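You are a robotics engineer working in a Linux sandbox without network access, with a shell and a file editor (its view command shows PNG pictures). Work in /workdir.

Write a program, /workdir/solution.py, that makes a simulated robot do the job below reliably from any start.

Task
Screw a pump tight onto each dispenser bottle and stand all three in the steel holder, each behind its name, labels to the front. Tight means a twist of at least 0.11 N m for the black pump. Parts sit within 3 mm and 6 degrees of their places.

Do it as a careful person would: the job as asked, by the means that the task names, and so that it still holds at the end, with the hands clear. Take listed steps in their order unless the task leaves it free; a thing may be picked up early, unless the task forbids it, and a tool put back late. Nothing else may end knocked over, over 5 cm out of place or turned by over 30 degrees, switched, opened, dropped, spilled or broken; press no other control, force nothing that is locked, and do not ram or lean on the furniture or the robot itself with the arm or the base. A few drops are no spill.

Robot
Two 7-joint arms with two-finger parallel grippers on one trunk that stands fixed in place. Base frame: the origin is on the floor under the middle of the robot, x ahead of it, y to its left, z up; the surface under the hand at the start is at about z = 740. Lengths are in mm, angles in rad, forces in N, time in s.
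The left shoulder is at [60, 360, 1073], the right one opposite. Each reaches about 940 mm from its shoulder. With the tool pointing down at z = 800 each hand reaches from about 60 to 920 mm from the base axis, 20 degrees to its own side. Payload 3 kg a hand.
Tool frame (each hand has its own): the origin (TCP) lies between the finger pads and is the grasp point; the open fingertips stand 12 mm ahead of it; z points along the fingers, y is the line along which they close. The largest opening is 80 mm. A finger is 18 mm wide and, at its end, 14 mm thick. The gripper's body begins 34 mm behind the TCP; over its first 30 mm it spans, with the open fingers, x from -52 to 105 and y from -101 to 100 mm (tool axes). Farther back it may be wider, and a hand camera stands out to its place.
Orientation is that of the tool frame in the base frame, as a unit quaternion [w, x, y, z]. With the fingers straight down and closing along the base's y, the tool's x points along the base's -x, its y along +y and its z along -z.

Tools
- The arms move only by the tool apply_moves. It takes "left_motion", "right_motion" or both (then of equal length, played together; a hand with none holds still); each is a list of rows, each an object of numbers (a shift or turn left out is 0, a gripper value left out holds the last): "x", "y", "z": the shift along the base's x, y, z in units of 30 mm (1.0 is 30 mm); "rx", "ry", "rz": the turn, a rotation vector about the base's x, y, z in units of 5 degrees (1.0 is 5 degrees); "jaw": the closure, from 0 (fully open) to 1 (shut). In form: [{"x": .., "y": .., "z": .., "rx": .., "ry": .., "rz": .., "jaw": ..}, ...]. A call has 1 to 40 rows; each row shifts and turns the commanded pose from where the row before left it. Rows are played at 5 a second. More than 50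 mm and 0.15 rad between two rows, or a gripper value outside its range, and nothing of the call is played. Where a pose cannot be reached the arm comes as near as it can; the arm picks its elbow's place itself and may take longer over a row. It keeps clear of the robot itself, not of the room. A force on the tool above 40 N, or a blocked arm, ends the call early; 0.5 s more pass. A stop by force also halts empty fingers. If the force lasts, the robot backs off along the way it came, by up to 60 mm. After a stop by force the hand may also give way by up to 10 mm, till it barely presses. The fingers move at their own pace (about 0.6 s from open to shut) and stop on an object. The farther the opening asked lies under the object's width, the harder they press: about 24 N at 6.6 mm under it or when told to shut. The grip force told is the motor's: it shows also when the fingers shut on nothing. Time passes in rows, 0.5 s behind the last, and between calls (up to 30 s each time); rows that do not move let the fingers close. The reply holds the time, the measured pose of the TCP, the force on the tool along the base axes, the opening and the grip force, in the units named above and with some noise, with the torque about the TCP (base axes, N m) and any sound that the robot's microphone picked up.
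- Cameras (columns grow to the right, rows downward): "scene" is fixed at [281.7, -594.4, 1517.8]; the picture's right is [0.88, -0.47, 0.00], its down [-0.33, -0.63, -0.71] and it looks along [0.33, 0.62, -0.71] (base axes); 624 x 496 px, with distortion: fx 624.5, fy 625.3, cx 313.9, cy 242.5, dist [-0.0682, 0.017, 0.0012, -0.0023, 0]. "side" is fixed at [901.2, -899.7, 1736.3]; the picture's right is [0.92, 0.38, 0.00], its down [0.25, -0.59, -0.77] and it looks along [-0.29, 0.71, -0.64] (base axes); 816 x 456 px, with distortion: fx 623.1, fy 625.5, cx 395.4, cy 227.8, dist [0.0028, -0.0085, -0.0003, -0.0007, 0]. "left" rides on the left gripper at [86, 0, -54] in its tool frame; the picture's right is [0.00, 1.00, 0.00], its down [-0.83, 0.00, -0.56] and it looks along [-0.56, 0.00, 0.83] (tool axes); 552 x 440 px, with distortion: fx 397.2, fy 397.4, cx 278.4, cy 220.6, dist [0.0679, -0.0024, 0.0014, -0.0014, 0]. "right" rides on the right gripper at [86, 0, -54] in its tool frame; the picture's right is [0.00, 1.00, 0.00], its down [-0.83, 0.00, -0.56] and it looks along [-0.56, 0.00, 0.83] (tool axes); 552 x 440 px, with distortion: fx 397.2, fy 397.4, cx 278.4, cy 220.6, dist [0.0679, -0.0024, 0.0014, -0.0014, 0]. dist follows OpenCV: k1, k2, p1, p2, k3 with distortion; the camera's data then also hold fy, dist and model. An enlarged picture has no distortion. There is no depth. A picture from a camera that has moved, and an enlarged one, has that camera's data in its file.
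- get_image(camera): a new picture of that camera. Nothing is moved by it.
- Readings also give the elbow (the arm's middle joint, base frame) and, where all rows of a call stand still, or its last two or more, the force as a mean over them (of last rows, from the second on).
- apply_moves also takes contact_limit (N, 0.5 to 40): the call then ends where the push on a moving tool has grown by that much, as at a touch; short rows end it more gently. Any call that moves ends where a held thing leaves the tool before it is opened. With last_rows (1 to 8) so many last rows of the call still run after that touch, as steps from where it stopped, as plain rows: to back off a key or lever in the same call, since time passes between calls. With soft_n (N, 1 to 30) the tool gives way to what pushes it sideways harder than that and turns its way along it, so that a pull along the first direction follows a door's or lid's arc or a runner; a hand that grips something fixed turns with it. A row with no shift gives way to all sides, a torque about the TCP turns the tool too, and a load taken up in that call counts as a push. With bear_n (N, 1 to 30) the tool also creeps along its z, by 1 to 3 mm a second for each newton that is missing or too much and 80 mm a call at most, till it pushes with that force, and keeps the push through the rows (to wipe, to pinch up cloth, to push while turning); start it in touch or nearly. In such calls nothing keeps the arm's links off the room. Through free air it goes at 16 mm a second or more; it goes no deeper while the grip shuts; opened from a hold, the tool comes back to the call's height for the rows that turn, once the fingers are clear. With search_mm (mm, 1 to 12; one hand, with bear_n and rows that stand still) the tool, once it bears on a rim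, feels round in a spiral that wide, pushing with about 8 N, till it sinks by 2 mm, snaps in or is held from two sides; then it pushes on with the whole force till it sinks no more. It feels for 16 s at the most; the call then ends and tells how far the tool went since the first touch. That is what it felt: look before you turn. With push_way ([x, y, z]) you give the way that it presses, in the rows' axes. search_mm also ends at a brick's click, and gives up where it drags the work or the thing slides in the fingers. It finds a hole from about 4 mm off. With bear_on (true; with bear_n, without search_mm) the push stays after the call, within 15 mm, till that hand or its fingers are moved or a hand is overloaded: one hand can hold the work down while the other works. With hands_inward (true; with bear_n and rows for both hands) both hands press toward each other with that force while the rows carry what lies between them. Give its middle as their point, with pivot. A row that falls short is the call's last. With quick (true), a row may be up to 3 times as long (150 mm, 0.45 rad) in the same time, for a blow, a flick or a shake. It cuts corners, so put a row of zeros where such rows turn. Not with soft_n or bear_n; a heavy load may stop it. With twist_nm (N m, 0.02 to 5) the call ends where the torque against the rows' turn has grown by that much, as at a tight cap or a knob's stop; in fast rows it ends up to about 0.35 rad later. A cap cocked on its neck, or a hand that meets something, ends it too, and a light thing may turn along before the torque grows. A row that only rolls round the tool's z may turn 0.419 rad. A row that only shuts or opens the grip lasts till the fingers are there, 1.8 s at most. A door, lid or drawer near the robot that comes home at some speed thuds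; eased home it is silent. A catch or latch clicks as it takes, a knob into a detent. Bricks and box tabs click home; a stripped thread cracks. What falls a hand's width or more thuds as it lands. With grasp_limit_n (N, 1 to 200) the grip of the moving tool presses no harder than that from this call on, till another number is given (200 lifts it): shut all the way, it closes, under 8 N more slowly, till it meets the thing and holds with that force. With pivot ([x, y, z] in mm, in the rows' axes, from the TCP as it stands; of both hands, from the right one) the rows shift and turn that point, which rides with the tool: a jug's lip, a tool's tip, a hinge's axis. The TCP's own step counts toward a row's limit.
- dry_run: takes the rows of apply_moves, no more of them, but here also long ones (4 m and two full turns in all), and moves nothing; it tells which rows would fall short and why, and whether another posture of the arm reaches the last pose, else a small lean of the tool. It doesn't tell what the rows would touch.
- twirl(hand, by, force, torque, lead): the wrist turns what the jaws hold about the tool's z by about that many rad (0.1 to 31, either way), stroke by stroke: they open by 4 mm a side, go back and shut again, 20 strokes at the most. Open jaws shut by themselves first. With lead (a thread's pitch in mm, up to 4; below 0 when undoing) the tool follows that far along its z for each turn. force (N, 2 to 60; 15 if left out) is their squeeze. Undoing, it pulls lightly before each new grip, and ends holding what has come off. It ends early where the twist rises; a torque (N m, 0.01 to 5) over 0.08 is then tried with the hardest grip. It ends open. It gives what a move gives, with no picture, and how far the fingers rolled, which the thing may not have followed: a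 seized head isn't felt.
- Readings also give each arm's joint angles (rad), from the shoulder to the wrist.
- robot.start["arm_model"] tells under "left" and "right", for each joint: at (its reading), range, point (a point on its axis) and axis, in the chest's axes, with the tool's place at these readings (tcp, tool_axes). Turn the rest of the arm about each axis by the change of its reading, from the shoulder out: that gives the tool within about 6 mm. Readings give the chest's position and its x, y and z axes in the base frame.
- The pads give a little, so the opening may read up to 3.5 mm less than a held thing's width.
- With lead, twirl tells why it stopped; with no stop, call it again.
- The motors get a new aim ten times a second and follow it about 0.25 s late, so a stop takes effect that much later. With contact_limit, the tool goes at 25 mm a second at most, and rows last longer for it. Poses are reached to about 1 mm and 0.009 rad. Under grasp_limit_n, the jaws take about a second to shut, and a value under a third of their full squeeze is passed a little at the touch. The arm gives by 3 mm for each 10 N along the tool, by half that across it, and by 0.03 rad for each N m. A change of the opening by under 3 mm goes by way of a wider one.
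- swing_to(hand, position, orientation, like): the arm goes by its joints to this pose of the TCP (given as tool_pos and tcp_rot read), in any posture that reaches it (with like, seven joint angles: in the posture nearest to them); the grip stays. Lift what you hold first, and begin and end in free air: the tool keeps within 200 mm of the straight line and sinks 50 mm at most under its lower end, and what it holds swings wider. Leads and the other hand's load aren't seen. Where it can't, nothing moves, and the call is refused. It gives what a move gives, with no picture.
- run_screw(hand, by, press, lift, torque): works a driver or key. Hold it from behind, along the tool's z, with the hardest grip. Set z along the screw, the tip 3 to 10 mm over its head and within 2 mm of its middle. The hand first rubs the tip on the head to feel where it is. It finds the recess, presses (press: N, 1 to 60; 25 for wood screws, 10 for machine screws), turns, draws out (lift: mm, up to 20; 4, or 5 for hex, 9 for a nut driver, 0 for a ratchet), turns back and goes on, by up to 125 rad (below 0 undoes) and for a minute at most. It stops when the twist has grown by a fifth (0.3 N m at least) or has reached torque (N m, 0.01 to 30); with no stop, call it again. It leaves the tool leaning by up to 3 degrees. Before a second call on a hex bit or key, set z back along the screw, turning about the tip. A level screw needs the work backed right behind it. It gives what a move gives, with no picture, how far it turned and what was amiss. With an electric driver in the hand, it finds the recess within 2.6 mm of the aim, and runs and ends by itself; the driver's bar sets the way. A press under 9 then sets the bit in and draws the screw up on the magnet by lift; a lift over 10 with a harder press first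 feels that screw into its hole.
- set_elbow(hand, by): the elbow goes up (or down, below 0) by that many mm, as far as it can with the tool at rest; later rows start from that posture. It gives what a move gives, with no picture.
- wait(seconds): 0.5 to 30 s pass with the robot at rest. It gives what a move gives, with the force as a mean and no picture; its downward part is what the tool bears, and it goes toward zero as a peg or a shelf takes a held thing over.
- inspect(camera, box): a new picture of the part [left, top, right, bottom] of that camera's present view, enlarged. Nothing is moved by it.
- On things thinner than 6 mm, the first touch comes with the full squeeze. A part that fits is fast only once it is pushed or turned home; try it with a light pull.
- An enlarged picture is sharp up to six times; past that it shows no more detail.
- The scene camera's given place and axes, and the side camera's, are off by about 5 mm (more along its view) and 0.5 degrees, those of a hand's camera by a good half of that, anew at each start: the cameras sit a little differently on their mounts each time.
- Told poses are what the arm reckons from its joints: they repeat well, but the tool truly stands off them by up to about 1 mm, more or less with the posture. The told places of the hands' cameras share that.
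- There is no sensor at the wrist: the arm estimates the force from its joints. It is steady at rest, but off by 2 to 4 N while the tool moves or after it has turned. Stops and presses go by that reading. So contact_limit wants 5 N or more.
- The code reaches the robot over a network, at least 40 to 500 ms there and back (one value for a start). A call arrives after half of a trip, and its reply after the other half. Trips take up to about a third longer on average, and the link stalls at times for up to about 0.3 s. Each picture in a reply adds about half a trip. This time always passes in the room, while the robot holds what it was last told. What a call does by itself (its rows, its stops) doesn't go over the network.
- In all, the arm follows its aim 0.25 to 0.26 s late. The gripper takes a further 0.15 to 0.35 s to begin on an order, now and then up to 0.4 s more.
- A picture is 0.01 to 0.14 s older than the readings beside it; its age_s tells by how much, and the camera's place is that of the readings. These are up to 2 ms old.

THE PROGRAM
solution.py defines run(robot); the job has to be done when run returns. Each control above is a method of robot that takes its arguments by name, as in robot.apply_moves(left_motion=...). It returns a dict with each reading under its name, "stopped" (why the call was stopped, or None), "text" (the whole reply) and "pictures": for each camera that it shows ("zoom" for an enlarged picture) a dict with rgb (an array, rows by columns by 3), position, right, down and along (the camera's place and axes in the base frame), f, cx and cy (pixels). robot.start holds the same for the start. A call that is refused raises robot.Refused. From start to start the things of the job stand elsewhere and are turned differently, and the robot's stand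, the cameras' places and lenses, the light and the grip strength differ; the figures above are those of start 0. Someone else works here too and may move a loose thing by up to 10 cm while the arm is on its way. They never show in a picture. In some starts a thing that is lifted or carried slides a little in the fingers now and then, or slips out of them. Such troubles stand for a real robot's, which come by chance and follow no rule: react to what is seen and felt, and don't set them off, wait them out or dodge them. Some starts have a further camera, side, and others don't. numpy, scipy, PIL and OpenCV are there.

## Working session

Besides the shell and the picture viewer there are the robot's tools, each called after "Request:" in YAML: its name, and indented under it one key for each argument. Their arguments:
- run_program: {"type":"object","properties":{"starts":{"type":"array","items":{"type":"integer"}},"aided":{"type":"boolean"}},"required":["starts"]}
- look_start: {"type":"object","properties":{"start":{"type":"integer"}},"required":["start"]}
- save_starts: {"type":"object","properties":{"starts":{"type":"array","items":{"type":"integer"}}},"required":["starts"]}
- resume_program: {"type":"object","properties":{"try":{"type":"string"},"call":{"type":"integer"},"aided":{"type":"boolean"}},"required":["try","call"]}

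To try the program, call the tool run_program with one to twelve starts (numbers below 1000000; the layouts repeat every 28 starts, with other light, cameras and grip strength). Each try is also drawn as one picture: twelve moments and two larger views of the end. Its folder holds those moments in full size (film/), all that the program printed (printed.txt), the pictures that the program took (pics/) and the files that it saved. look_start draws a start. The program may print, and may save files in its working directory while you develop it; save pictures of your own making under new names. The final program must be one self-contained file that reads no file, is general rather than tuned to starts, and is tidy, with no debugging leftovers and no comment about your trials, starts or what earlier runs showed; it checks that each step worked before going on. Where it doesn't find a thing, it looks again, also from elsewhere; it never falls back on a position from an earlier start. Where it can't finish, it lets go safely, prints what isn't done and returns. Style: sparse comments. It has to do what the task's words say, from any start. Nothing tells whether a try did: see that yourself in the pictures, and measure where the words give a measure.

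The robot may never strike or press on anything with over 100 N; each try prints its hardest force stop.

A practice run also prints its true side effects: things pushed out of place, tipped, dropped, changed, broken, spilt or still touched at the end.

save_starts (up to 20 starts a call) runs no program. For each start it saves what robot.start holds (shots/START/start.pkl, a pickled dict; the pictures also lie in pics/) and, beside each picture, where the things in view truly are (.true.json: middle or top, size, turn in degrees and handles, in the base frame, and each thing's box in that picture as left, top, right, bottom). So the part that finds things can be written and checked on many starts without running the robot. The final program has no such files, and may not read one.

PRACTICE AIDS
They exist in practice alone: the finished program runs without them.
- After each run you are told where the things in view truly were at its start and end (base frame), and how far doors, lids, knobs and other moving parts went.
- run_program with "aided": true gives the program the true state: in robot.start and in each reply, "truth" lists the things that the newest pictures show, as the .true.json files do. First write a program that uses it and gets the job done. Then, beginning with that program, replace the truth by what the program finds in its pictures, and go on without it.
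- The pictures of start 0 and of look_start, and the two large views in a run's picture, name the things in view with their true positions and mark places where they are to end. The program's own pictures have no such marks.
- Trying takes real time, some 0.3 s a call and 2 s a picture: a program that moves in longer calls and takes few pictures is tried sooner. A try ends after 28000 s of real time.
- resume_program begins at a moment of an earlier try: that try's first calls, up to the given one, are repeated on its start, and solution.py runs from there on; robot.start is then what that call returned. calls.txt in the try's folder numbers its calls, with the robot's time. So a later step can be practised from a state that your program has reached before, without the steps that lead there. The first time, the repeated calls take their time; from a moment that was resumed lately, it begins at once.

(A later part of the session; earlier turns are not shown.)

```bash
cd /workdir/dev; cat p6_job.py
```

```text
# ---------------------------------------------------------------- the job

STATIONS = (((480, 370), 1270, 180, 26), ((630, 370), 1220, 180, 14), ((590, 80), 1220, 180, 14), ((480, 80), 1270, 180, 26))
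MORE_STATIONS = (((440, 440), 1130, 180, 38), ((690, 400), 1090, 0, 12), ((660, 100), 1090, 0, 12), ((430, 130), 1130, 180, 38))
TIGHT = 0.11
HOLDS, HOLD_RISE = [Grasp(59, 51.5, yaw, 90) for yaw in range(-150, 31, 12)], 170.0
ON_NECK = freedom((X, Y, 8 * Z), (0.5 * Z,))
PUMP_LIFT = TUBE_LENGTH + 20


class Job(Handler):
    def survey(self):
        """Looks over the whole table, and again from elsewhere if something is not found."""
        views = []
        for stations in (STATIONS, MORE_STATIONS):
            for hand in self.hands:
                self.park(self.other(hand))
                for (x, y), z, yaw, lean in stations:
                    self.travel(hand, over((x, hand.side * y), z, yaw * DEG, lean * DEG))
                    hand.open()
                    views.append(hand.look())
            self.park(self.right)
            try:
                self.scene.update(views)
            except Trouble:
                if stations is MORE_STATIONS:
                    raise
            else:
                if not self.scene.missing():
                    return

    def true_up(self, hand):
        parts = [part for part in self.scene.bottles + self.scene.pumps if part.place is not None and part.standing]
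        costs = [self.rate(hand, self.circuit(hand, part)).max() + (part.shape is PUMP) for part in parts]
        if np.isfinite(min(costs, default=np.inf)):
            self.look_round(hand, parts[np.argmin(costs)])
            self.park(hand)

    def read_holder(self):
        holder = self.scene.holder
        for spread, flip in itertools.product(((0, -0.3, 0.3), (0.6, 0.9), (-0.6, -0.9)), (0, np.pi)):
            place = holder.place @ turn(flip * Z)
            try:
                hand = self.look_from(self.hands, apply(place, (0, -36, 20)), bearing(-place[:, 1]) + np.array(spread),
                                      (55, 62, 69, 76), 300)
            except Trouble:
                continue
            self.scene.names = read_names(place, hand.look())
            self.park(hand)
            if self.scene.names:
                holder.place = place
                return
        raise Trouble("the names on the holder could not be read")

    def carry(self, part, grasps, targets, rise=CARRY, onto=None, rim=0.0):
        """Moves a part to the handiest of the targets; returns the hand that did, or None if there is no way."""
        way = self.plan(part, grasps, targets, (HOVER, max(HOVER, rise))) if len(targets) else None
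        if not way:
            return None
        hand, grasp, target = way
        self.take(hand, part, grasp)
        target = target @ inverse(part.frame) @ part.place
        self.lift(hand, HOVER if self.scene.holder.distance(part.place[:3, 3]) < 0 else CARRY)
        self.bring(hand, target, rise)
        if onto:
            relative = inverse(onto.place) @ target
            self.sight(hand, onto, least=0.2)
            target = onto.place @ relative
        self.feed(hand, target, rim)
        part.place = target
        hand.open(grasp.opening)
        hand.move(hand.aim @ shift(z=-50), raised(hand.aim @ shift(z=-50), HOVER - 50), speed=100)
        return hand

    def hold(self, bottle, spot):
        """What it costs to screw a pump on at a spot, and the left hand's best grasp there."""
        left, right = self.hands
        turning = raised(np.array(self.circuit(right, Part(BOTTLE, "", pose(spot)))), -44)
        cost = self.rate(right, turning, 46, PUMP_LIFT + 15, bottle).max()
        if np.isinf(cost):
            return cost, None
        goals = np.array([pose(spot) @ grasp.tool for grasp in HOLDS])
        costs = cost + self.rate(left, goals, 80, HOLD_RISE, bottle)
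        usable = np.flatnonzero(np.isfinite(costs))
        if len(usable):
            at_rack = [over(hook[:2, 3], hook[2, 3] + 70, np.pi) for hook in self.scene.hooks()]
            working = right.arm.natural(np.vstack([at_rack] + [raised(turning[1:3], z) for z in (0, 50, 100, 150)]))[0]
            holding = left.arm.solve(goals[usable], left.arm.natural(raised(goals[usable], HOLD_RISE))[0])[0]
            for k, posture in zip(usable, holding):
                gap = self.clearance(right, working, 46, bottle, posture).min()
                costs[k] += 40 / min(gap, 50) if gap > 14 else np.inf
        return costs.min(), HOLDS[costs.argmin()]

    def work_spots(self, bottle):
        """The places where one hand can hold the bottle while the other turns, the best first."""
        scene, found = self.scene, []
        spots = scene.free_spots(bottle, 55)
        lengths = sum(np.linalg.norm(spots - part.place[:3, 3], axis=1) for part in (bottle, scene.rack))
        extras = lengths / 400 + 150 / scene.inside_edge(spots)
        for k in np.argsort(extras):
            cost = self.hold(bottle, spots[k])[0] if len(found) < 24 else np.inf
            if np.isfinite(cost):
                found.append((cost + extras[k], k))
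        return [pose(spots[k]) for _, k in sorted(found)]

    def bring_to_work(self, bottle):
        """Stands a bottle on a work spot or, failing that, anywhere."""
        best = self.work_spots(bottle)
        anywhere = [] if bottle.standing and not bottle.tight else map(pose, self.scene.free_spots(bottle, 55)[::3])
        choices = best[:2], best[2::2], anywhere
        if not any(self.carry(bottle, grasps_for(bottle), all_round(choice)) for choice in choices):
            self.lay_handy(bottle)

    def hang_up(self, pump):
        """Hangs a lying pump in the rack, where it can be taken from above."""
        scene = self.scene
        hooks = [hook for hook in scene.hooks()
                 if all(apart(hook, other.place) > 20 for other in scene.pumps if other.standing)]
        if not self.carry(pump, grasps_for(pump), all_round(hooks, 15), PUMP_LIFT, scene.rack, 22):
            self.lay_handy(pump)

    def lay_handy(self, part):
        """Lays a part that can't be set upright from where it lies in the open, its top toward the robot."""
        resting = lying(COLLAR_RADIUS) @ shift(z=40) if part.shape is PUMP else lying(BOTTLE_RADIUS) @ shift(z=-85)
        for room in (150, 125, 100) if not part.standing else ():
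            spots = [pose(spot - TABLE * Z) for spot in self.scene.free_spots(part, room)[::2]]
            spots = sorted((spot for spot in spots if apart(spot, part.place) > 100), key=lambda s: apart(s, part.place))
            places = [spot @ turn(yaw * DEG * Z) @ resting for spot in spots for yaw in (180, 145, 215)]
            if any(self.carry(part, flat_grasps(part), choice) for choice in (places[:12], places[12:])):
                return
        raise Trouble(f"there is no way to move the {part.name}")

    def steady(self, bottle, grasp):
        """The left hand takes hold of a standing bottle while the right one watches."""
        left, right, foot = self.left, self.right, bottle.place[:3, 3]
        opposite = bearing(grasp.tool[:, 2]) + np.array([0, -0.5, 0.5, -1, 1, -1.4, 1.4])
        left.open()
        self.park(right)
        self.travel(left, raised(pose(foot) @ grasp.tool, HOLD_RISE))
        self.look_from([right], foot + 90 * Z, opposite, (42, 50), 380)
        self.sight(right, bottle, freedom((2 * X, 2 * Y)), 0.35)
        if np.linalg.norm(bottle.place[:3, 3] - foot) > 4:
            raise Trouble(f"the {bottle.name} bottle has moved")
        goal = pose(foot) @ grasp.tool
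        left.move(raised(goal, 90), speed=80)
        if left.lower(goal) > 3:
            raise Trouble("the left hand met something")
        left.settle(goal)
        if abs(left.shut() - grasp.width) > 4:
            raise Trouble(f"the fingers missed the {bottle.name} bottle")
        options = [over(foot, TABLE + 235, side) for side in opposite]
        self.travel(right, options[np.argmin(self.rate(right, options))])
        self.sight(right, bottle, least=0.35)

    def room_to_turn(self, posture):
        arm = self.right.arm
        return (arm.high[6] - posture[..., 6] if arm.roll_sign > 0 else posture[..., 6] - arm.low[6]) - 0.3

    def turning_grasps(self, place):
        """The grasps on a pump from which the wrist can go on turning, the best first."""
        grasps = collar_grasps(0)
        postures, slack = self.right.arm.natural([place @ grasp.tool for grasp in grasps])
        rooms = self.room_to_turn(postures) * (slack > 0.1)
        return [grasps[k] for k in np.lexsort((-rooms, [grasp.cost for grasp in grasps])) if rooms[k] > 0.5]

    def fetch_pump(self, seat):
        """Takes a pump from the rack and brings its tube into the bottle."""
        right = self.right
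        for pump in sorted((pump for pump in self.scene.pumps if pump.standing), key=lambda p: apart(p.place, seat)):
            way = self.plan(pump, self.turning_grasps(seat), [raised(seat, 60)], (PUMP_LIFT, 95), [right])
            if way:
                break
        else:
            raise Trouble("no pump can be taken from the rack")
        self.take(right, pump, way[1])
        self.lift(right, PUMP_LIFT)
        self.bring(right, seat, PUMP_LIFT + 8)
        right.lower(raised(right.aim, -45))
        self.check_grip(right)
        if apart(pump.place @ shift(z=-100), seat) > 8:
            right.move(raised(right.aim, 45), speed=80)
            raise Trouble("the tube did not go into the bottle")
        right.way_back = right.aim, seat @ inverse(right.grip)
        self.scene.pumps.remove(pump)
        return pump

    def twist(self):
        """The twist between the two hands; only its changes tell anything."""
        return (self.right.read("torque")[2] - self.left.read("torque")[2]) / 2

    def stroke(self, bottle, pump):
        """Turns the pump until it holds back or the wrist is at its end, lets go and returns the twist it bore."""
        right = self.right
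        room, snug, twists = self.room_to_turn(right.joints), right.opening, []
        while room > 3 * DEG:
            angle = min(room, np.clip(THREAD_TURN - 30 * DEG - bottle.turned, 6 * DEG, 150 * DEG))
            right.move(right.aim @ shift(z=THREAD_LEAD * angle) @ turn(angle * Z))
            room, bottle.turned = room - angle, bottle.turned + angle
            snug, twists = min(snug, right.opening), twists[-7:] + [self.twist()]
            # Fingers that slip ride up on the collar's corners.
            if angle < 7 * DEG and (right.opening > snug + 0.45 or twists[-1] > min(twists) + 0.35):
                break
        pump.place = at_height(upright(pump.place[:2, 3], 0, yaw_of(right.pose @ right.grip)), (right.pose @ right.grip)[2, 3])
        borne = self.twist()
        right.open(46)
        return borne - self.twist()

    def fit_pump(self, bottle, hold):
        """Screws a pump tight onto a bottle, its spout over the label."""
        left, right = self.left, self.right
        label = read_label(bottle, self.look_round(right, bottle))
        self.steady(bottle, hold)
        seat = bottle.place @ shift(z=THREAD_START)
        if bottle.shape is BOTTLE:
            seat = seat @ turn(label * Z)
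            pump, bottle.turned = self.fetch_pump(seat), 0.0
        else:
            pump = Part(PUMP, "pump", seat)
            self.take(right, pump, self.turning_grasps(seat)[0], ON_NECK)
        if (right.pose @ right.grip)[2, 3] > seat[2, 3] + 4:
            self.feed(right, seat, BOTTLE_HEIGHT - THREAD_START)
        right.load, bottle.shape, pump.place = None, DISPENSER, right.pose @ right.grip
        right.play([{}] * 8, bear_n=8)
        right.aim = right.pose
        for _ in range(9):
            twist = self.stroke(bottle, pump)
            right.move(raised(right.aim, HOVER), speed=100)
            self.sight(right, pump, ON_NECK)
            bottle.tight = twist > 1.6 * TIGHT and pump.place[2, 3] < TABLE + THREAD_SEAT + 2.5
            if bottle.tight:
                break
            self.take(right, pump, self.turning_grasps(pump.place)[0], ON_NECK)
            right.load = None
        else:
            raise Trouble("the pump did not come tight")
        self.park(right)
        left.open()
        left.move(raised(left.aim, HOLD_RISE), speed=100)

    def stand(self, bottle):
        """Stands a finished dispenser behind its name, its label to the front."""
        costs = [self.rate(hand, self.circuit(hand, bottle)).max() for hand in self.hands]
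        if np.isfinite(min(costs)) and apart(bottle.place, self.scene.hole(bottle)) > 10:
            hand = self.hands[np.argmin(costs)]
            bottle.label = read_label(bottle, self.look_round(hand, bottle))
            self.park(hand)
        target = self.scene.hole(bottle) @ turn(-bottle.label * Z)
        hand = self.carry(bottle, grasps_for(bottle), [target], HOVER, self.scene.holder, HOLDER_HEIGHT - HOLDER_FLOOR)
        if not hand:
            return self.bring_to_work(bottle)
        self.sight(hand, bottle, least=0.3)
        self.sight(hand, self.scene.holder, least=0.2)
        step, spin = difference(self.scene.hole(bottle), bottle.place @ turn(bottle.label * Z))
        bottle.checked = np.linalg.norm(step) < 2.5 and np.linalg.norm(spin) < 3.5 * DEG

    def advance(self, bottle):
        """Takes the next step with a bottle."""
        if bottle.place is None:
            raise Trouble(f"the {bottle.name} bottle was not found")
        if not bottle.standing:
            return self.bring_to_work(bottle)
        if bottle.tight:
            return self.stand(bottle)
        if bottle.shape is BOTTLE and not any(pump.standing for pump in self.scene.pumps):
            if not self.scene.pumps:
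                raise Trouble("no pump was found")
            return self.hang_up(self.scene.pumps[0])
        cost, hold = self.hold(bottle, bottle.place[:3, 3])
        if cost < (np.inf if bottle is self.brought else 8):
            return self.fit_pump(bottle, hold)
        self.bring_to_work(bottle)
        self.brought = bottle

    def let_go(self):
        """Puts back what the hands hold and brings them clear."""
        for hand in (self.right, self.left):
            if hand.load and hand.opening > 2:
                with contextlib.suppress(Trouble, self.robot.Refused):
                    self.travel(hand, hand.way_back[0])
                    hand.lower(hand.way_back[1])
            hand.open(46 if hand.opening < 36 else max(hand.opening, 80 * (hand.opening > 48)))
            hand.go(raised(hand.aim, np.clip(1000 - hand.aim[2, 3], 0, 160)), speed=100)
            with contextlib.suppress(Trouble, self.robot.Refused):
                self.park(hand)

    def to_do(self):
        """The unfinished bottles: one that is begun first, then the one nearest to the middle."""
        return sorted((bottle for bottle in self.scene.bottles if not bottle.checked),
                      key=lambda b: (self.setbacks[b.name] // 3, b.shape is BOTTLE, b is not self.brought,
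                                     np.inf if b.place is None else b.place[1, 3]))

    def work(self):
        self.brought, self.setbacks = None, dict.fromkeys(KINDS, 0)
        for _ in range(40):
            bottle = self.scene.bottles[0]
            try:
                self.survey()
                if not self.to_do():
                    return
                bottle = self.to_do()[0]
                for hand in self.hands:
                    if hand.doubt == 1:
                        self.true_up(hand)
                if not self.scene.names:
                    self.read_holder()
                self.advance(bottle)
            except (Trouble, self.robot.Refused) as trouble:
                print(f"Trying again: {trouble}.")
                self.setbacks[bottle.name] += 1
                self.let_go()
                if sum(self.setbacks.values()) > 6:
                    return


def run(robot):
    job = Job(robot)
    job.work()
    for bottle in job.to_do():
        print(f"Not done: the {bottle.name} bottle "
              + ("does not stand right in the holder." if bottle.tight else "has no tight pump and is not in the holder."))
```

```bash
cd /workdir/dev; cat p3_view.py p4_find.py
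```

```text
# ---------------------------------------------------------------- pictures

class View:
    """A picture from a hand's camera, with the fingers blanked out."""

    def __init__(self, picture, hand):
        self.hand, self.tool = hand, hand.pose
        self.focal = np.array([picture["f"], picture.get("fy", picture["f"])])
        self.centre = np.array([picture["cx"], picture["cy"]])
        self.lens = picture.get("dist", np.zeros(5))
        axes = np.column_stack([picture[key] for key in ("right", "down", "along")])
        self.told = pose(picture["position"], Rotation.from_matrix(axes).as_matrix())
        self.image = cv2.GaussianBlur(np.float32(picture["rgb"]), (0, 0), 0.8) + 6
        self.blank(self.tool, np.split(finger_points(hand.opening), 2))

    def blank(self, place, pieces):
        hidden = np.zeros(self.image.shape[:2], np.uint8)
        for piece in pieces:
            grown = (piece[:, None] + box_points((-3, 3), (-3, 3), (-3, 3))).reshape(-1, 3)
            cv2.fillConvexPoly(hidden, cv2.convexHull(np.int32(self.project(apply(place, grown)))), 1)
        self.image[hidden > 0] = np.nan

    @property
    def camera(self):
        return self.told @ self.hand.mount

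    def project(self, points, camera=None):
        local = apply(inverse(self.camera if camera is None else camera), points)
        flat = np.clip(local[..., :2] / np.maximum(local[..., 2:], 20), -20, 20)
        x, y = flat[..., 0], flat[..., 1]
        k1, k2, p1, p2, k3 = self.lens
        r2 = np.minimum(x * x + y * y, 1.2)
        gain = 1 + r2 * (k1 + r2 * (k2 + r2 * k3))
        bent = np.stack([x * gain + 2 * p1 * x * y + p2 * (r2 + 2 * x * x),
                         y * gain + 2 * p2 * x * y + p1 * (r2 + 2 * y * y)], -1)
        return bent * self.focal + self.centre

    def scale(self, point):
        """Pixels to the mm at a point."""
        return self.focal[0] / max(apply(inverse(self.camera), point)[2], 30)

    def pixels(self, where):
        where = np.float32(where)
        found = cv2.remap(self.image, where.reshape(len(where), -1, 2), None, cv2.INTER_LINEAR,
                          borderMode=cv2.BORDER_CONSTANT, borderValue=(np.nan,) * 3)
        return found.reshape(*where.shape[:-1], 3)

    def colours(self, points):
        return self.pixels(self.project(points))

    def shows(self, shape, place):
        """The share of a part that lies in the picture."""
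        return np.isfinite(self.colours(apply(place, shape.corners))).mean()

    def tints(self, points):
        """Colours as logarithms, with the table's taken out."""
        table = self.colours(box_points((420, 660), (-600, 600), (TABLE, TABLE), 20))
        table = table[np.isfinite(table[:, 0])]
        return np.log(self.colours(points) / np.nanmedian(table if len(table) > 40 else self.image[::9, 9], 0))

    def edges_near(self, where, normals, reach):
        """How far along each normal the likeliest edge lies, and how clear it is (0 to 1; nan: unseen)."""
        stride = max(0.5, reach / 16)
        steps = np.arange(-np.ceil(reach / stride) - 3, np.ceil(reach / stride) + 4) * stride
        across = where[:, None] + steps[:, None] * normals[:, None]
        aside = 2 * normals[:, None, ::-1] * (1, -1)
        strips = [self.pixels(across + k * aside) for k in (-1, 0, 1)]
        colour = sum(strips) / 3
        level = colour[:, 1:-1].mean(2) + 25
        slope = np.linalg.norm(colour[:, 2:] - colour[:, :-2], axis=2) / (2 * min(stride, 1)) / level
        slant = np.linalg.norm(strips[2] - strips[0], axis=2)[:, 1:-1] / 4 / level
        before, middle, after = slope[:, :-2], slope[:, 1:-1], slope[:, 2:]
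        clear = middle ** 2 / (middle ** 2 + 6 * slant[:, 1:-1] ** 2 + 0.018 ** 2)
        clear = np.where((middle >= before) & (middle > after), clear, 0)
        merit = clear * np.nan_to_num(middle) ** 0.3 * np.exp(-(steps[2:-2] / reach) ** 2)
        best = np.arange(len(where)), merit.argmax(1)
        bend = np.maximum(2 * middle[best] - before[best] - after[best], 1e-6)
        offset = steps[2:-2][best[1]] + stride * np.clip((after[best] - before[best]) / (2 * bend), -1, 1)
        return np.nan_to_num(offset), np.where(np.isnan(middle[:, middle.shape[1] // 2]), np.nan, clear[best])


def freedom(shifts=(), spins=()):
    """The ways a pose may change in a fit, each as long as it is likely to be."""
    return np.array([np.r_[s, 0, 0, 0] for s in shifts] + [np.r_[0, 0, 0, s] for s in spins])


def resting_freedom(place):
    """That of a lying part, which may be propped up on something."""
    axis = place[:3, 2]
    return freedom((20 * X, 20 * Y, 3 * Z), (0.5 * Z, 0.3 * axis, 3 * DEG * np.cross(Z, axis)))


SLIDING = freedom((20 * X, 20 * Y))
STANDING = freedom((20 * X, 20 * Y), (0.5 * Z,))
MOUNTING = freedom(3 * np.eye(3), 0.3 * DEG * np.eye(3))


def fit(shape, place, views, free, reaches=(6, 4, 2.5, 1.5, 1), doubt=0.0, about=None):
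    """Moves a part's pose until its edges lie on those of one hand's pictures.

    With a doubt (up to 1) the way that the camera sits on its mount is trued up as well.
    """
    hand = views[0].hand
    first_mount, about = hand.mount, place if about is None else about
    values = np.zeros(len(free) + 6 * bool(doubt))

    def unpack(v):
        mount = nudged(first_mount, *np.split(doubt * v[len(free):] @ MOUNTING, 2)) if doubt else first_mount
        return nudged(about, *np.split(v[:len(free)] @ free, 2)) @ inverse(about) @ place, mount

    def misses(v, matches):
        now, mount = unpack(v)
        return np.concatenate([((view.project(apply(now, points), view.told @ mount) - found) * normals).sum(1) / spread
                               for view, (points, normals, found, spread) in zip(views, matches)])

    for reach in reaches:
        now, hand.mount = unpack(values)
        matches, weights = [], []
        for view in views:
            points, normals = shape.edges(view, now)
            where = view.project(apply(now, points))
            span = max(reach * view.scale(apply(now, shape.corners.mean(0))), 1.5)
            offset, clear = view.edges_near(where, normals, span)
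            matches.append((points, normals, where + offset[:, None] * normals, 0.4 * span))
            weights.append(np.nan_to_num(clear))
        miss = misses(values, matches)
        slopes = np.column_stack([(misses(values + 1e-3 * e, matches) - miss) / 1e-3 for e in np.eye(len(values))])
        step = np.zeros(len(values))
        for _ in range(6):
            weight = np.concatenate(weights) / (1 + (miss + slopes @ step) ** 2) ** 1.5 / 4
            step = -np.linalg.solve(slopes.T * weight @ slopes + np.eye(len(values)), slopes.T * weight @ miss + values)
        values += step
    now, hand.mount = unpack(values)
    return now


def support(shape, place, views, within=1.0):
    """The share of a part's edges that the pictures show where they should be."""
    total, count, most = 0.0, 0, 1
    for view in views:
        points, normals = shape.edges(view, place)
        span = max(within * view.scale(apply(place, shape.corners.mean(0))), 1.2)
        offset, clear = view.edges_near(view.project(apply(place, points)), normals, 2 * span)
        total += np.nansum(clear * (np.abs(offset) < span))
        count += np.isfinite(clear).sum()
        most = max(most, len(points))
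    return total / max(count, 0.6 * most)



# ---------------------------------------------------------------- finding things

CELL = 2.5
GROUND = np.dstack(np.meshgrid(np.arange(100, 1050, CELL), np.arange(-720, 720, CELL), [0.0]))


def cells(points):
    """The column and the row of GROUND under each point."""
    return np.int32(np.round((points[..., :2] - GROUND[0, 0, :2]) / CELL))


class PlanView:
    @staticmethod
    def project(points):
        return points[:, :2]


def hues(tints):
    """For each tint, whether it is that of each of the KINDS: orange, cream, teal."""
    orange = tints[..., 0] - tints[..., 2] > 0.45
    teal = tints[..., 1] - tints[..., 0] > 0.17
    return np.stack([orange, ~orange & ~teal & (tints.max(-1) > -0.4), teal], -1)


def blackness(tints):
    return np.clip((-0.35 - tints.max(-1)) / 0.3, 0, 1) * ~hues(tints).any(-1)


def dark_share(points, views):
    dark = np.array([blackness(view.tints(points)) for view in views])
    return np.nansum(dark, (0, -1)) / np.maximum(np.isfinite(dark).sum((0, -1)), 1)


def by_hand(views):
    return [[view for view in views if view.hand is hand] for hand in dict.fromkeys(view.hand for view in views)]


def features(views, z):
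    """The way that edges run, and the blackness, as if all that is seen lay at one height."""
    total, seen = 0, 0
    for view in views:
        tints = view.tints(GROUND + z * Z)
        dy, dx = np.gradient(tints, axis=(0, 1))
        power = (dx * dx + dy * dy).sum(2) + 0.04 ** 2
        layer = np.dstack([(dx * dx - dy * dy).sum(2) / power, (2 * dx * dy).sum(2) / power, blackness(tints)])
        total, seen = total + np.nan_to_num(layer), seen + np.isfinite(layer)
    return cv2.GaussianBlur(np.float32(total / np.maximum(seen, 1)), (0, 0), 0.7)


def search(stencil, resting, views, region, yaws=(0,), count=8):
    """The likeliest poses of a part that rests that way, going by a flat piece of its outline."""
    points, normals = stencil.edges(PlanView, resting)
    points, black = apply(resting, points), apply(resting, stencil.black)
    half = int(np.linalg.norm(points[:, :2], axis=1).max() / CELL) + 2
    found = []
    for own in by_hand(views):
        layer = np.pad(features(own, np.median(points[:, 2])), ((half, half), (half, half), (0, 0)))
        best, best_yaw = np.zeros((2, *GROUND.shape[:2]))
        for yaw in np.multiply(yaws, DEG):
            kernel = np.zeros((2 * half + 1, 2 * half + 1, 3), np.float32)
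            angle = 2 * (bearing(normals.T) + yaw)
            for where, value in ((points, np.column_stack([np.cos(angle), np.sin(angle), 0 * angle])), (black, Z / 2)):
                column, row, _ = np.int32(apply(turn(yaw * Z), where) / CELL + half + 0.5).T
                np.add.at(kernel, (row, column), value / max(len(where), 1))
            score = cv2.matchTemplate(layer, kernel, cv2.TM_CCORR) * region
            best_yaw[score > best] = yaw
            best = np.maximum(best, score)
        peaks = (best == ndimage.maximum_filter(best, 17)) & (best > 0.08)
        ranked = sorted(zip(best[peaks], GROUND[peaks].tolist(), best_yaw[peaks]), reverse=True)
        found += [upright(xy, 0, yaw) @ resting for _, xy, yaw in ranked[:count]]
    return found


def spout_turned(place, views, height=0.0):
    """The pose, turned about its own axis until the spout lies on black."""
    turned = [place @ turn(angle * DEG * Z) for angle in range(0, 360, 4)]
    spouts = np.array([apply(t, SPOUT_LINE + height * Z) for t in turned])
    dark = dark_share(spouts, views) * (spouts[:, -1, 2] > TABLE)
    return turned[ndimage.gaussian_filter1d(dark, 1.0, mode="wrap").argmax()]


def confirm(shape, guess, views):
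    """How well the pictures bear out a part near the guess, and its pose."""
    results = [(0.0, guess)]
    for own in by_hand([view for view in views if view.shows(shape, guess) > 0.25]):
        place = guess
        if len(shape.black):
            place = spout_turned(fit(shape, place, own, SLIDING, (8, 5)), own, THREAD_SEAT * (shape is DISPENSER))
        place = fit(shape, place, own, STANDING if place[2, 2] > 0.8 else resting_freedom(place), (8, 5, 3, 2))
        scores = sorted([0, 0] + [support(shape, place, [view], 1.6) for view in own])
        score = 0.55 * scores[-1] + 0.35 * scores[-2] + 0.1 * scores[-3]
        if len(shape.black):
            score *= min(1, 1.6 * dark_share(apply(place, shape.black), own))
        results.append((score, place))
    return max(results, key=lambda result: result[0])


def ranked(shape, guesses, views):
    return sorted((confirm(shape, guess, views) for guess in guesses), key=lambda result: -result[0])


def kind_of(place, views):
    body = apply(place, lathed((19, 20), (19, 120)))
    tints = np.vstack([view.tints(body) for view in views])
    orange, cream, teal = hues(tints).sum(0) / max(np.isfinite(tints[:, 0]).sum(), 1)
    shares = (orange, cream / 2, teal)
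    return KINDS[np.argmax(shares)] if max(shares) > 0.15 else None


def read_label(bottle, views):
    """How far a bottle's label is turned from the front of its pose, by the ends of the printed name."""
    place, angles = bottle.place, np.arange(720) * DEG / 2
    out = np.column_stack([np.sin(angles), -np.cos(angles), 0 * angles])
    wall = apply(place, BOTTLE_RADIUS * out + np.arange(69, 92, 0.5)[:, None, None] * Z)
    ink, facing = [], []
    for view in views:
        grey = np.log(view.colours(wall).mean(2))
        paper = np.minimum(np.maximum.accumulate(grey), np.maximum.accumulate(grey[::-1])[::-1])
        ink.append((paper - grey).max(0))
        toward = out @ unit(apply(inverse(place), view.camera[:3, 3]) * (1, 1, 0))
        facing.append(np.where(np.isnan(ink[-1]), -1, toward))
    ink = np.nan_to_num(np.choose(np.argmax(facing, 0), ink))
    inked = ink > max(0.1, 0.45 * np.percentile(ink, 92))
    rough = bearing((inked @ np.cos(angles), inked @ np.sin(angles)))
    spread = wrap(angles[inked] - rough)
    name = spread[np.abs(spread) < 66 * DEG]
    if len(name) < max(80, 0.9 * len(spread)) or not 98 * DEG < np.ptp(name) < 118 * DEG:
        raise Trouble("a label could not be read")
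    return wrap(rough + (name.min() + name.max()) / 2)


def read_names(place, view):
    """The kinds that the coloured name plates on the holder's front ask for, or None."""
    shares = []
    for x in HOLDER_HOLES:
        tints = view.tints(apply(place, box_points((x - 32, x + 32), (-36.5, -36.5), (10, 33), 3)))
        shares.append(hues(tints).mean(0))
    order = max(itertools.permutations(range(3)), key=lambda kinds: np.prod(np.choose(kinds, np.transpose(shares))))
    return [KINDS[k] for k in order] if np.choose(order, np.transpose(shares)).min() > 0.3 else None


def lying(radius):
    return shift(z=TABLE + radius) @ turn(90 * DEG * Y)


ON_TABLE = shift(z=TABLE)


class Part:
    def __init__(self, shape, name, place=None):
        self.shape, self.name, self.place = shape, name, place
        self.label, self.turned, self.tight, self.checked = 0.0, 0.0, False, False

    @property
    def standing(self):
        return self.place[2, 2] > 0.8

    @property
    def frame(self):
        """Its pose; if it lies, with its x axis down however it is rolled."""
        if self.standing:
            return self.place
        return self.place @ turn(bearing(-self.place[2]) * Z)

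    @property
    def freedom(self):
        if not self.standing:
            return resting_freedom(self.place)
        return SLIDING if self.shape is BOTTLE else STANDING

    def distance(self, points):
        return self.shape.distance(apply(inverse(self.place), points))


class Scene:
    """Where everything is, as last seen."""

    def __init__(self):
        self.holder, self.rack = Part(HOLDER, "holder"), Part(RACK, "rack")
        self.leaflet, self.edge = Part(LEAFLET, "leaflet"), Part(TABLE_EDGE, "table's edge")
        self.bottles, self.pumps, self.names = [Part(BOTTLE, kind) for kind in KINDS], [], None

    @property
    def parts(self):
        every = [self.holder, self.rack, self.leaflet, *self.bottles, *self.pumps]
        return [part for part in every if part.place is not None]

    def inside_edge(self, points):
        return apply(inverse(self.edge.place), points)[..., 1]

    def hole(self, bottle):
        return self.holder.place @ shift(HOLDER_HOLES[self.names.index(bottle.name)], 0, HOLDER_FLOOR)

    def hooks(self):
        return [self.rack.place @ shift(x, 0, RACK_HEIGHT) for x in RACK_HOLES]

    def free_spots(self, part, room):
        """Places within reach with so much bare table round them."""
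        spots = box_points((300, 700), (-400, 400), (TABLE, TABLE), 28)[::2]
        gaps = [other.distance(spots + z * Z) for other in self.parts if other is not part for z in (2, 15, 170)]
        return spots[(np.min(gaps, 0) > room) & (self.inside_edge(spots) > room + 15)]

    def relief(self, part, radius):
        """For each cell of GROUND, the top of whatever but the part is within the radius."""
        tops = np.full(GROUND.shape[:2], TABLE, np.float32)
        for other in self.parts:
            for middle, half, grown in other.shape.solids if other is not part else []:
                corners = apply(other.place, middle + box_points(*[(-1, 1)] * 3) * (half + (grown, grown, 0)))
                tops = np.maximum(tops, cv2.fillConvexPoly(0 * tops, cv2.convexHull(cells(corners)), corners[:, 2].max()))
        return cv2.dilate(tops, cv2.getStructuringElement(cv2.MORPH_ELLIPSE, (2 * int(radius / CELL) + 1,) * 2))

    @staticmethod
    def locate(part, stencil, views, region, yaws, sure, count=4):
        """Finds a part where it last was, or else anywhere in the region."""
        last = part.place
        results = [] if last is None else ranked(part.shape, [last @ shift(x) for x in HOLDER_HOLES], views)
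        if not results or results[0][0] < sure:
            results += ranked(part.shape, search(stencil, ON_TABLE, views, region, yaws, count), views)
        score, place = max(results, key=lambda result: result[0], default=(0, None))
        if score < 0.35:
            raise Trouble(f"the {part.name} was not found")
        part.place = place @ turn(np.pi * Z) if last is not None and place[:3, 0] @ last[:3, 0] < 0 else place

    def update(self, views):
        """Finds everything in the views."""
        self.locate(self.holder, HOLDER, views, True, range(0, 180, 3), 0.6)
        if self.leaflet.place is None:
            for own in by_hand(views):
                fit(HOLDER, self.holder.place, own, STANDING, (10, 8, 5, 3, 2, 1.5, 1), doubt=1.0)
            ahead = GROUND[..., 0] - self.holder.place[0, 3]
            self.locate(self.edge, TABLE_EDGE, views, (ahead < -40) & (abs(GROUND[..., 1]) < 50), range(-100, -79), 0)
            self.locate(self.leaflet, LEAFLET_FOOT, views, ahead > 40, range(-120, -59, 2), 0)
        region = (self.inside_edge(GROUND) > 0) & (self.leaflet.distance(GROUND + TABLE * Z) > 0)
        self.locate(self.rack, RACK_TOP, views, region & (self.inside_edge(GROUND) > 45), range(0, 180, 3), 0.7, 14)
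        self.find_bottles(views, region)
        self.find_pumps(views, region)

    def find_bottles(self, views, region):
        guesses = (lambda: [bottle.place for bottle in self.bottles if bottle.place is not None],
                   lambda: search(MOUTH, ON_TABLE, views, region),
                   lambda: search(CROWN, ON_TABLE, views, region),
                   lambda: search(Shape([BODY, NECK]), lying(BOTTLE_RADIUS), views, region, range(0, 360, 6), 16))
        found = {}
        for guess in guesses:
            for score, place in ranked(BARE_BODY, guess(), views):
                kind = kind_of(place, views) if score > 0.38 else None
                if kind and kind not in found and all(apart(place, other) > 30 for other in found.values()):
                    found[kind] = place
            if len(found) == len(KINDS):
                break
        for bottle in self.bottles:
            last, bottle.place = bottle.place, found.get(bottle.name)
            if bottle.place is not None:
                capped = bottle.tight or dark_share(apply(bottle.place, DISPENSER.black), views) > 0.45
                bottle.shape = DISPENSER if capped else BOTTLE
                bottle.place = confirm(bottle.shape, bottle.place, views)[1]
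            bottle.checked = bottle.checked and bottle.place is not None and apart(bottle.place, last) < 8

    def find_pumps(self, views, region):
        wanted = sum(bottle.shape is BOTTLE for bottle in self.bottles)
        places = [place for score, place in ranked(PUMP_TOP, self.hooks(), views) if score > 0.25]
        guesses = (lambda: [pump.place for pump in self.pumps if not pump.standing],
                   lambda: search(FLAT_PUMP, lying(COLLAR_RADIUS), views, region, range(0, 360, 5)))
        for guess in guesses:
            for score, place in ranked(PUMP, guess(), views) if len(places) < wanted else []:
                if score > 0.42 and len(places) < wanted and all(apart(place, other) > 25 for other in places):
                    places.append(place)
        self.pumps = [Part(PUMP, "pump", place) for place in places]

    def missing(self):
        lost = [f"the {bottle.name} bottle" for bottle in self.bottles if bottle.place is None]
        return lost + ["a pump"] * (sum(bottle.shape is BOTTLE for bottle in self.bottles) - len(self.pumps))
```

```bash
cd /workdir/dev; cat dbg.py trace.py mk.sh lg.sh fake.py plan_test.py ed.py
```

```text
import sys as _sys, pickle as _pickle, time as _time
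def T(rd,n): return [t for t in rd['truth'] if n in t['name']]
_DATA=[]; TAG=['']; TRUTH={}
_vi=View.__init__
def _vinit(self,picture,hand):
    _vi(self,picture,hand); self.n=len(_DATA)
    p={k:v for k,v in picture.items() if k!='rgb'}; p['jpg']=cv2.imencode('.png',picture['rgb'])[1]
    p['mount']=hand.mount; p['truth']=SPY.truth; _DATA.append((TAG[0],hand.name,p,hand.pose,hand.opening))
View.__init__=_vinit
class Spy:
    def __init__(s,r): s._r=r; s.start=r.start; s.Refused=r.Refused; s.n=0; s.t=0; s.truth=[]
    def __getattr__(s,k):
        def f(**a):
            s.n+=1; r=getattr(s._r,k)(**a); s.t=r.get('time_s',s.t)
            s.truth=r.get('truth',[])
            for t in s.truth if 'exp' in globals() else []: TRUTH[(t['name'],tuple(t['centre']))]=t
            x=[x[:160] for x in r['text'].split('\n') if any(w in x for w in('heard','leant','struck','left the','slid'))]
            if r['stopped'] or x: print(f'      #{s.n} t={s.t} {k} stopped:',str(r['stopped'])[:110],x)
            return r
        return f
_run=globals().get('run')
def run(robot):
    global SPY
    so=_sys.stdout; _sys.stdout=open('log.txt','w',buffering=1)
    np.set_printoptions(precision=2,suppress=True,linewidth=200)
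    robot=SPY=Spy(robot)
    try:
        if 'exp' in globals():
            rd=dict(robot.start); exp(robot,rd,Hand(robot,'left',rd),Hand(robot,'right',rd))
        else: _run(robot)
    except Exception:
        import traceback; traceback.print_exc(file=_sys.stdout)
    _pickle.dump((_DATA,list(TRUTH.values())),open('data.pkl','wb'))
    _sys.stdout=so

def _f(a):
    if isinstance(a,Hand): return a.name[0].upper()
    if isinstance(a,Part): return a.name[:7]+('*' if a.shape is DISPENSER else '')+(_f(a.place) if a.place is not None else '?')
    if isinstance(a,Grasp): return f'G(z{a.tool[2,3]:.0f} yaw{bearing(a.tool[:,1])/DEG+90:.0f} lean{np.arctan2(a.tool[2,0],-a.tool[2,2])/DEG:.0f})'
    if isinstance(a,np.ndarray) and a.shape==(4,4): return f'({a[0,3]:.1f},{a[1,3]:.1f},{a[2,3]:.1f} {yaw_of(a)/DEG:.1f}'+(f' t{np.arccos(min(1,abs(a[2,2])))/DEG:.1f})' if abs(a[2,2])<.99999 else ')')
    if isinstance(a,(list,tuple)): return '['+','.join(_f(x) for x in a)+']' if len(a)<4 else f'[{len(a)}]'
    if isinstance(a,(float,np.floating)): return f'{a:.2f}'
    if isinstance(a,(str,int,bool,type(None))): return str(a)
    if isinstance(a,np.ndarray) and a.size==1: return f'{a.item():.2f}'
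    return '.'
_depth=[0]
def _wrap(cls,name,after=None,pre=True):
    f=getattr(cls,name)
    def g(self,*a,**k):
        ind=' '*_depth[0]
        if pre: print(f'{ind}{name} #{SPY.n} v{len(_DATA)}',*[_f(x) for x in a])
        _depth[0]+=1; t0=_time.process_time()
        try: r=f(self,*a,**k)
        finally: _depth[0]-=1
        if after: print(f'{ind}{name}=>',after(self,r,*a),f'{_time.process_time()-t0:.0f}s' if _time.process_time()-t0>3 else '')
        return r
    setattr(cls,name,g)
def _tr(p):
    c=[t for t in SPY.truth if p.name[:5] in t['name']]
    if not c or p.place is None: return ''
    t=min(c,key=lambda t:np.linalg.norm(t['centre']-p.place[:3,3])); return f"TRUE{[int(x) for x in t['centre']]} {t['yaw']:.0f} t{t['tilt']}"
_sup=support; _last=[0]
def support(*a,**k):
    _last[0]=_sup(*a,**k); return _last[0]
_Ti=Trouble.__init__
def _tinit(s,m): _Ti(s,m); print(f'!! #{SPY.n} v{len(_DATA)} sup {_last[0]:.2f}',m)
Trouble.__init__=_tinit
for n in 'true_up read_holder bring_to_work hang_up steady fetch_pump fit_pump stand let_go lay_handy'.split(): _wrap(Job,n)
_wrap(Scene,'update',lambda s,r,v:f'v{v[0].n}-{v[-1].n} '+' '.join(_f(p) for p in s.parts)+str(s.missing() or ''),False)
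_wrap(Job,'plan',lambda s,r,*a:_f(r),False)
_wrap(Job,'sight',lambda s,r,h,p,*a:f'v{len(_DATA)-1} {_f(p)} {_last[0]:.2f} {_tr(p)}',False)
_wrap(Job,'look_round',lambda s,r,h,p:f'v{len(_DATA)-4} {_f(p)} {_last[0]:.2f} {_tr(p)} mount {h.mount[:3,3]}',False)
_wrap(Job,'check_grip',lambda s,r,h,*a:f'#{SPY.n} v{len(_DATA)-1} grip{_f(h.grip)} {_f(h.load)} {_last[0]:.2f} w{h.opening} {_tr(h.load)}',False)
_wrap(Job,'feed',lambda s,r,h,t,*a:f'#{SPY.n} {_f(h.pose@h.grip)} for {_f(t)}',False)
_tw=Job.twist; _tws=[]
def _twist(s):
    r=_tw(s); _tws.append(f'{r:.2f}/{s.right.opening}'); return r
Job.twist=_twist
def _aft(s,r,b,p):
    o=f'#{SPY.n} {r:.2f} {b.turned/DEG:.0f} z{s.right.pose[2,3]:.1f} gf{s.left.read("grip_force")} '+' '.join(_tws[-10:]); _tws.clear(); return o
_wrap(Job,'stroke',_aft,False)
_rl=read_label
def read_label(p,v):
    r=_rl(p,v); print(f'  label {wrap(r+yaw_of(p.place))/DEG:.1f} rel {r/DEG:.1f}'); return r
_pl=Hand.play
def _play(s,rows,**k):
    r=_pl(s,rows,**k); a,b=difference(s.aim,s.pose)
    if not r and (np.linalg.norm(a)>3 or np.linalg.norm(b)>1.7*DEG): print(f'      off #{SPY.n} {s.name}',a,b/DEG,s.joints)
    return r
Hand.play=_play
cd /workdir; cat dev/p[0-9]_*.py dev/dbg.py dev/trace.py > solution.py; python -m pyflakes solution.py 2>/dev/null; python -c "import solution"
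#!/bin/bash
# compact log
grep -v -e "^Trying again" -e "^update" -e "set_down" -e "force on the tool changed" -e "^let_go" -e "^true_up" -e "^read_holder" "$@" | sed -e 's/; the commanded pose.*//' -e 's/,740.0//g' | cut -c1-150
from lib import *
import json
class Fake:
    class Refused(Exception): pass
    def __init__(s,n):
        s.start=pickle.load(open(f'/workdir/shots/{n}/start.pkl','rb')); s.n=0; s.width=30.5
    def attach(s,job):
        s.job=job; s.cmd={h.name:h.pose for h in job.hands}; s.q={h.name:h.joints for h in job.hands}
    def out(s,n,P):
        return {'stopped':None,f'{n}_tool_pos':P[:3,3],f'{n}_tcp_rot':np.roll(Rotation.from_matrix(P[:3,:3]).as_quat(),1),f'{n}_joint angles':s.q[n]}
    def apply_moves(s,**k):
        s.n+=1; n='left' if 'left_motion' in k else 'right'; h=getattr(s.job,n); extra={}
        P=s.cmd[n]
        for r in k[n+'_motion']:
            v=np.array([r.get(a,0) for a in 'x y z rx ry rz'.split()],float)
            assert np.linalg.norm(v[:3])*30<=50 and np.linalg.norm(v[3:])*5*DEG<=.15
            if 'jaw' in r: extra[n+'_grip_width']=(s.width if abs(P[2,3]-799)>4 else 51.5) if r['jaw']==1 else 80*(1-r['jaw'])
            if not v.any(): continue
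            P=s.cmd[n]=nudged(s.cmd[n],v[:3]*30,v[3:]*5*DEG)
            q,sl=h.arm.solve(P,s.q[n]); s.q[n]=q[0]
            if sl[0]<0: P=(h.arm.links(q)[-1]@h.arm.tool)[0]
        if np.abs(P-s.cmd[n]).max()>6: s.cmd[n]=P
        return {**s.out(n,P),**extra}
    def swing_to(s,hand,position,orientation,like):
        s.n+=1; P=s.cmd[hand]=pose(position,Rotation.from_quat(np.roll(orientation,-1)).as_matrix()); s.q[hand]=np.array(like); return s.out(hand,P)
def truth_of(n):
    T={}
    for f in glob.glob(f'/workdir/shots/{n}/pics/*.true.json'):
        d=json.load(open(f))
        for t in d if isinstance(d,list) else d['things']: T[t['name'],tuple(t['centre'])]=t
    return list(T.values())
def setup(n,names=KINDS):
    r=Fake(n); job=Job(r); r.attach(job); S=job.scene; tr=truth_of(n)
    S.holder.place=tpose(tt(tr,'holder')[0]); S.rack.place=tpose(tt(tr,'rack')[0])
    for b in S.bottles: b.place=tpose(tt(tr,b.name)[0])
    for t in tt(tr,'pump'):
        if t['tilt']>45: P=upright(t['centre'],0,(t['yaw']-90)*DEG)@lying(COLLAR_RADIUS)@shift(y=11,z=40)
        else: P=tpose(t)
        S.pumps.append(Part(PUMP,'pump',P))
    L=tt(tr,'leaf'); xs=[p.place[0,3] for p in S.parts]
    S.leaflet.place=tpose(L[0]) if L else upright((max(xs)+130,60),740,-90*DEG)
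    S.edge.place=upright((min(min(xs)-70,S.leaflet.place[0,3]-460),0),740,-90*DEG)
    S.names=list(names)
    return job
def why(job,hand,goal=None,q=None,opening=46,ignore=None):
    s=[9]
    if q is None: q,s=hand.arm.natural(goal)
    c,r=hand.arm.outline(q,opening); r=r+8*(r>0); o=job.other(hand); (t,),z=o.arm.outline(o.joints,o.opening)
    b=np.linalg.norm(c[:,:15,None]-t[:15],axis=-1)-r[:15,None]-z[:15]
    d={p.name[:5]:(p.distance(c)-r).min() for p in job.scene.parts if p is not ignore and p is not hand.load}
    d.update(low=(c[...,2]-r).min()-740,stand=(STAND_SIDE-abs(c[:,0,1])).min(),side=(TABLE_SIDE-abs(c[:,:15,1])).min()); d['arm'+str([int(x) for x in np.unravel_index(b.argmin(),b.shape)])]=b.min()
    return f'slack {s[0]:.2f} q{np.atleast_2d(q)[0]} '+' '.join(f'{k}:{v:.0f}' for k,v in d.items() if v<40)
from fake import *
import lib
Hand.look=lambda s,p=None:None
Scene.update=lambda s,v:None
Handler.sight=lambda s,*a,**k:None
def cg(s,h,sunk=False): h.load.place=h.pose@h.grip
Handler.check_grip=cg
def lr(s,hand,part):
    for i,goal in enumerate(s.circuit(hand,part)): hand.move(goal) if i else s.travel(hand,goal)
    hand.doubt=.2
Handler.look_round=lr
lib.read_label=lambda b,v:0.
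_take=Handler.take
def take(s,h,p,g,free=None): s.robot.width=g.width; _take(s,h,p,g,free)
Handler.take=take
_st=Job.stroke
def st(s,b,p):
    s.right.load=None
    r=min(s.room_to_turn(s.right.joints),THREAD_TURN-b.turned); s.right.move(*[s.right.aim@turn(r*k/3*Z) for k in (1,2,3)]); b.turned+=r
    p.place=at_height(s.right.pose@s.right.grip,877.3); s.right.open(46); return .3*(b.turned>THREAD_TURN-.01)
Job.stroke=st
LOG=[]
def wr(name,f2):
    f=getattr(Job,name)
    def g(s,*a,**k): r=f(s,*a,**k); LOG.append(f2(s,r,*a)); return r
    setattr(Job,name,g)
def lean(g): return f'{np.arccos(-g.tool[2,2])/DEG:.0f}'.replace('0','',int(g.tool[2,2]<-.999))
wr('plan',lambda s,r,p,*a:(f'{p.name[:3]}{r[0].name[0].upper()}{lean(r[1])}' if r else p.name[:3]+'-'))
wr('steady',lambda s,r,b,g:f'hold({b.place[0,3]:.0f},{b.place[1,3]:.0f},{bearing(g.tool[:,2])/DEG:.0f})')
wr('low_way',lambda s,r,h,g:'NOWAY' if r is None else f'^{max((p@h.grip)[2,3] for p in r)-740:.0f}')
wr('lay_handy',lambda s,r,p:'LAID')
_tr=Handler.travel; SEEN=set(); V=os.environ.get('V')
def tr(s,h,g):
    try: return _tr(s,h,g)
    except Trouble as e:
        key=str(g[:3,3].round())
        if V and key not in SEEN:
            SEEN.add(key); print('   ',e,h.aim[:3,3],g[:3,3],'\n     from',why(s,h,q=h.joints),'\n     to',why(s,h,g),'\n     hi',why(s,h,at_height(g,1150)),'\n     way',why(s,h,q=np.linspace(h.joints,h.arm.natural(g)[0][0],24)).split('] ',1)[1])
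        raise
Handler.travel=tr
_fp=Job.fetch_pump
def fp(s,seat):
    try: return _fp(s,seat)
    except Trouble as e:
        key=str(seat[:3,3].round())
        if V and key not in SEEN and 'no pump' in str(e):
            SEEN.add(key)
            for g in s.turning_grasps(seat)[:2]: print('    seat',why(s,s.right,raised(seat,60)@g.tool),'\n    pump',why(s,s.right,s.scene.pumps[0].place@g.tool,ignore=s.scene.pumps[0]))
            print('    left',s.left.joints,s.left.arm.natural(s.left.pose)[0][0],[round(bearing(g.tool[:,0])/DEG) for g in s.turning_grasps(seat)])
            if V=='2': raise KeyboardInterrupt
        raise
Job.fetch_pump=fp
def go(n,prep=None,names=None):
    names=names or list(itertools.permutations(KINDS))[n%6]
    job=setup(n%28,names); t=time.time(); LOG.clear()
    lib.read_names=lambda p,v:list(names) if p[:3,0]@job.scene.holder.place[:3,0]>0 else None
    job.scene.names=None
    if prep: prep(job)
    lib.print=lambda *a:LOG.append('!'+str(a[0])[13:])
    job.work(); print(n,'DONE' if not job.to_do() else 'FAIL',f'{time.time()-t:.0f}s',job.robot.n,' '.join(k for k,_ in itertools.groupby(LOG)).replace(' ^299','').replace(' ^69','').replace(' ^50','').replace('hold','').replace(' pumR ',' ')[:330],flush=True)
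if __name__=='__main__':
    for n in sys.argv[1:]:
        with contextlib.suppress(KeyboardInterrupt): go(int(n))
def sub(f,a,b,n=1):
    f='/workdir/dev/'+f; s=open(f).read(); assert s.count(a)>=1,(f,a); open(f,'w').write(s.replace(a,b) if n==0 else s.replace(a,b,n))
def between(f,a,b,new):
    f='/workdir/dev/'+f; s=open(f).read(); i=s.index(a); j=s.index(b,i) if b else len(s); open(f,'w').write(s[:i]+new+s[j:])
```

```bash
cd /workdir/dev; bash mk.sh; export OMP_NUM_THREADS=1 OPENBLAS_NUM_THREADS=1; (V=1 timeout 500 python plan_test.py 3 > /tmp/pt3.txt 2>&1 &) ; (V=1 timeout 500 python plan_test.py 15 > /tmp/pt15.txt 2>&1 &)
```

```text
(no output)
```

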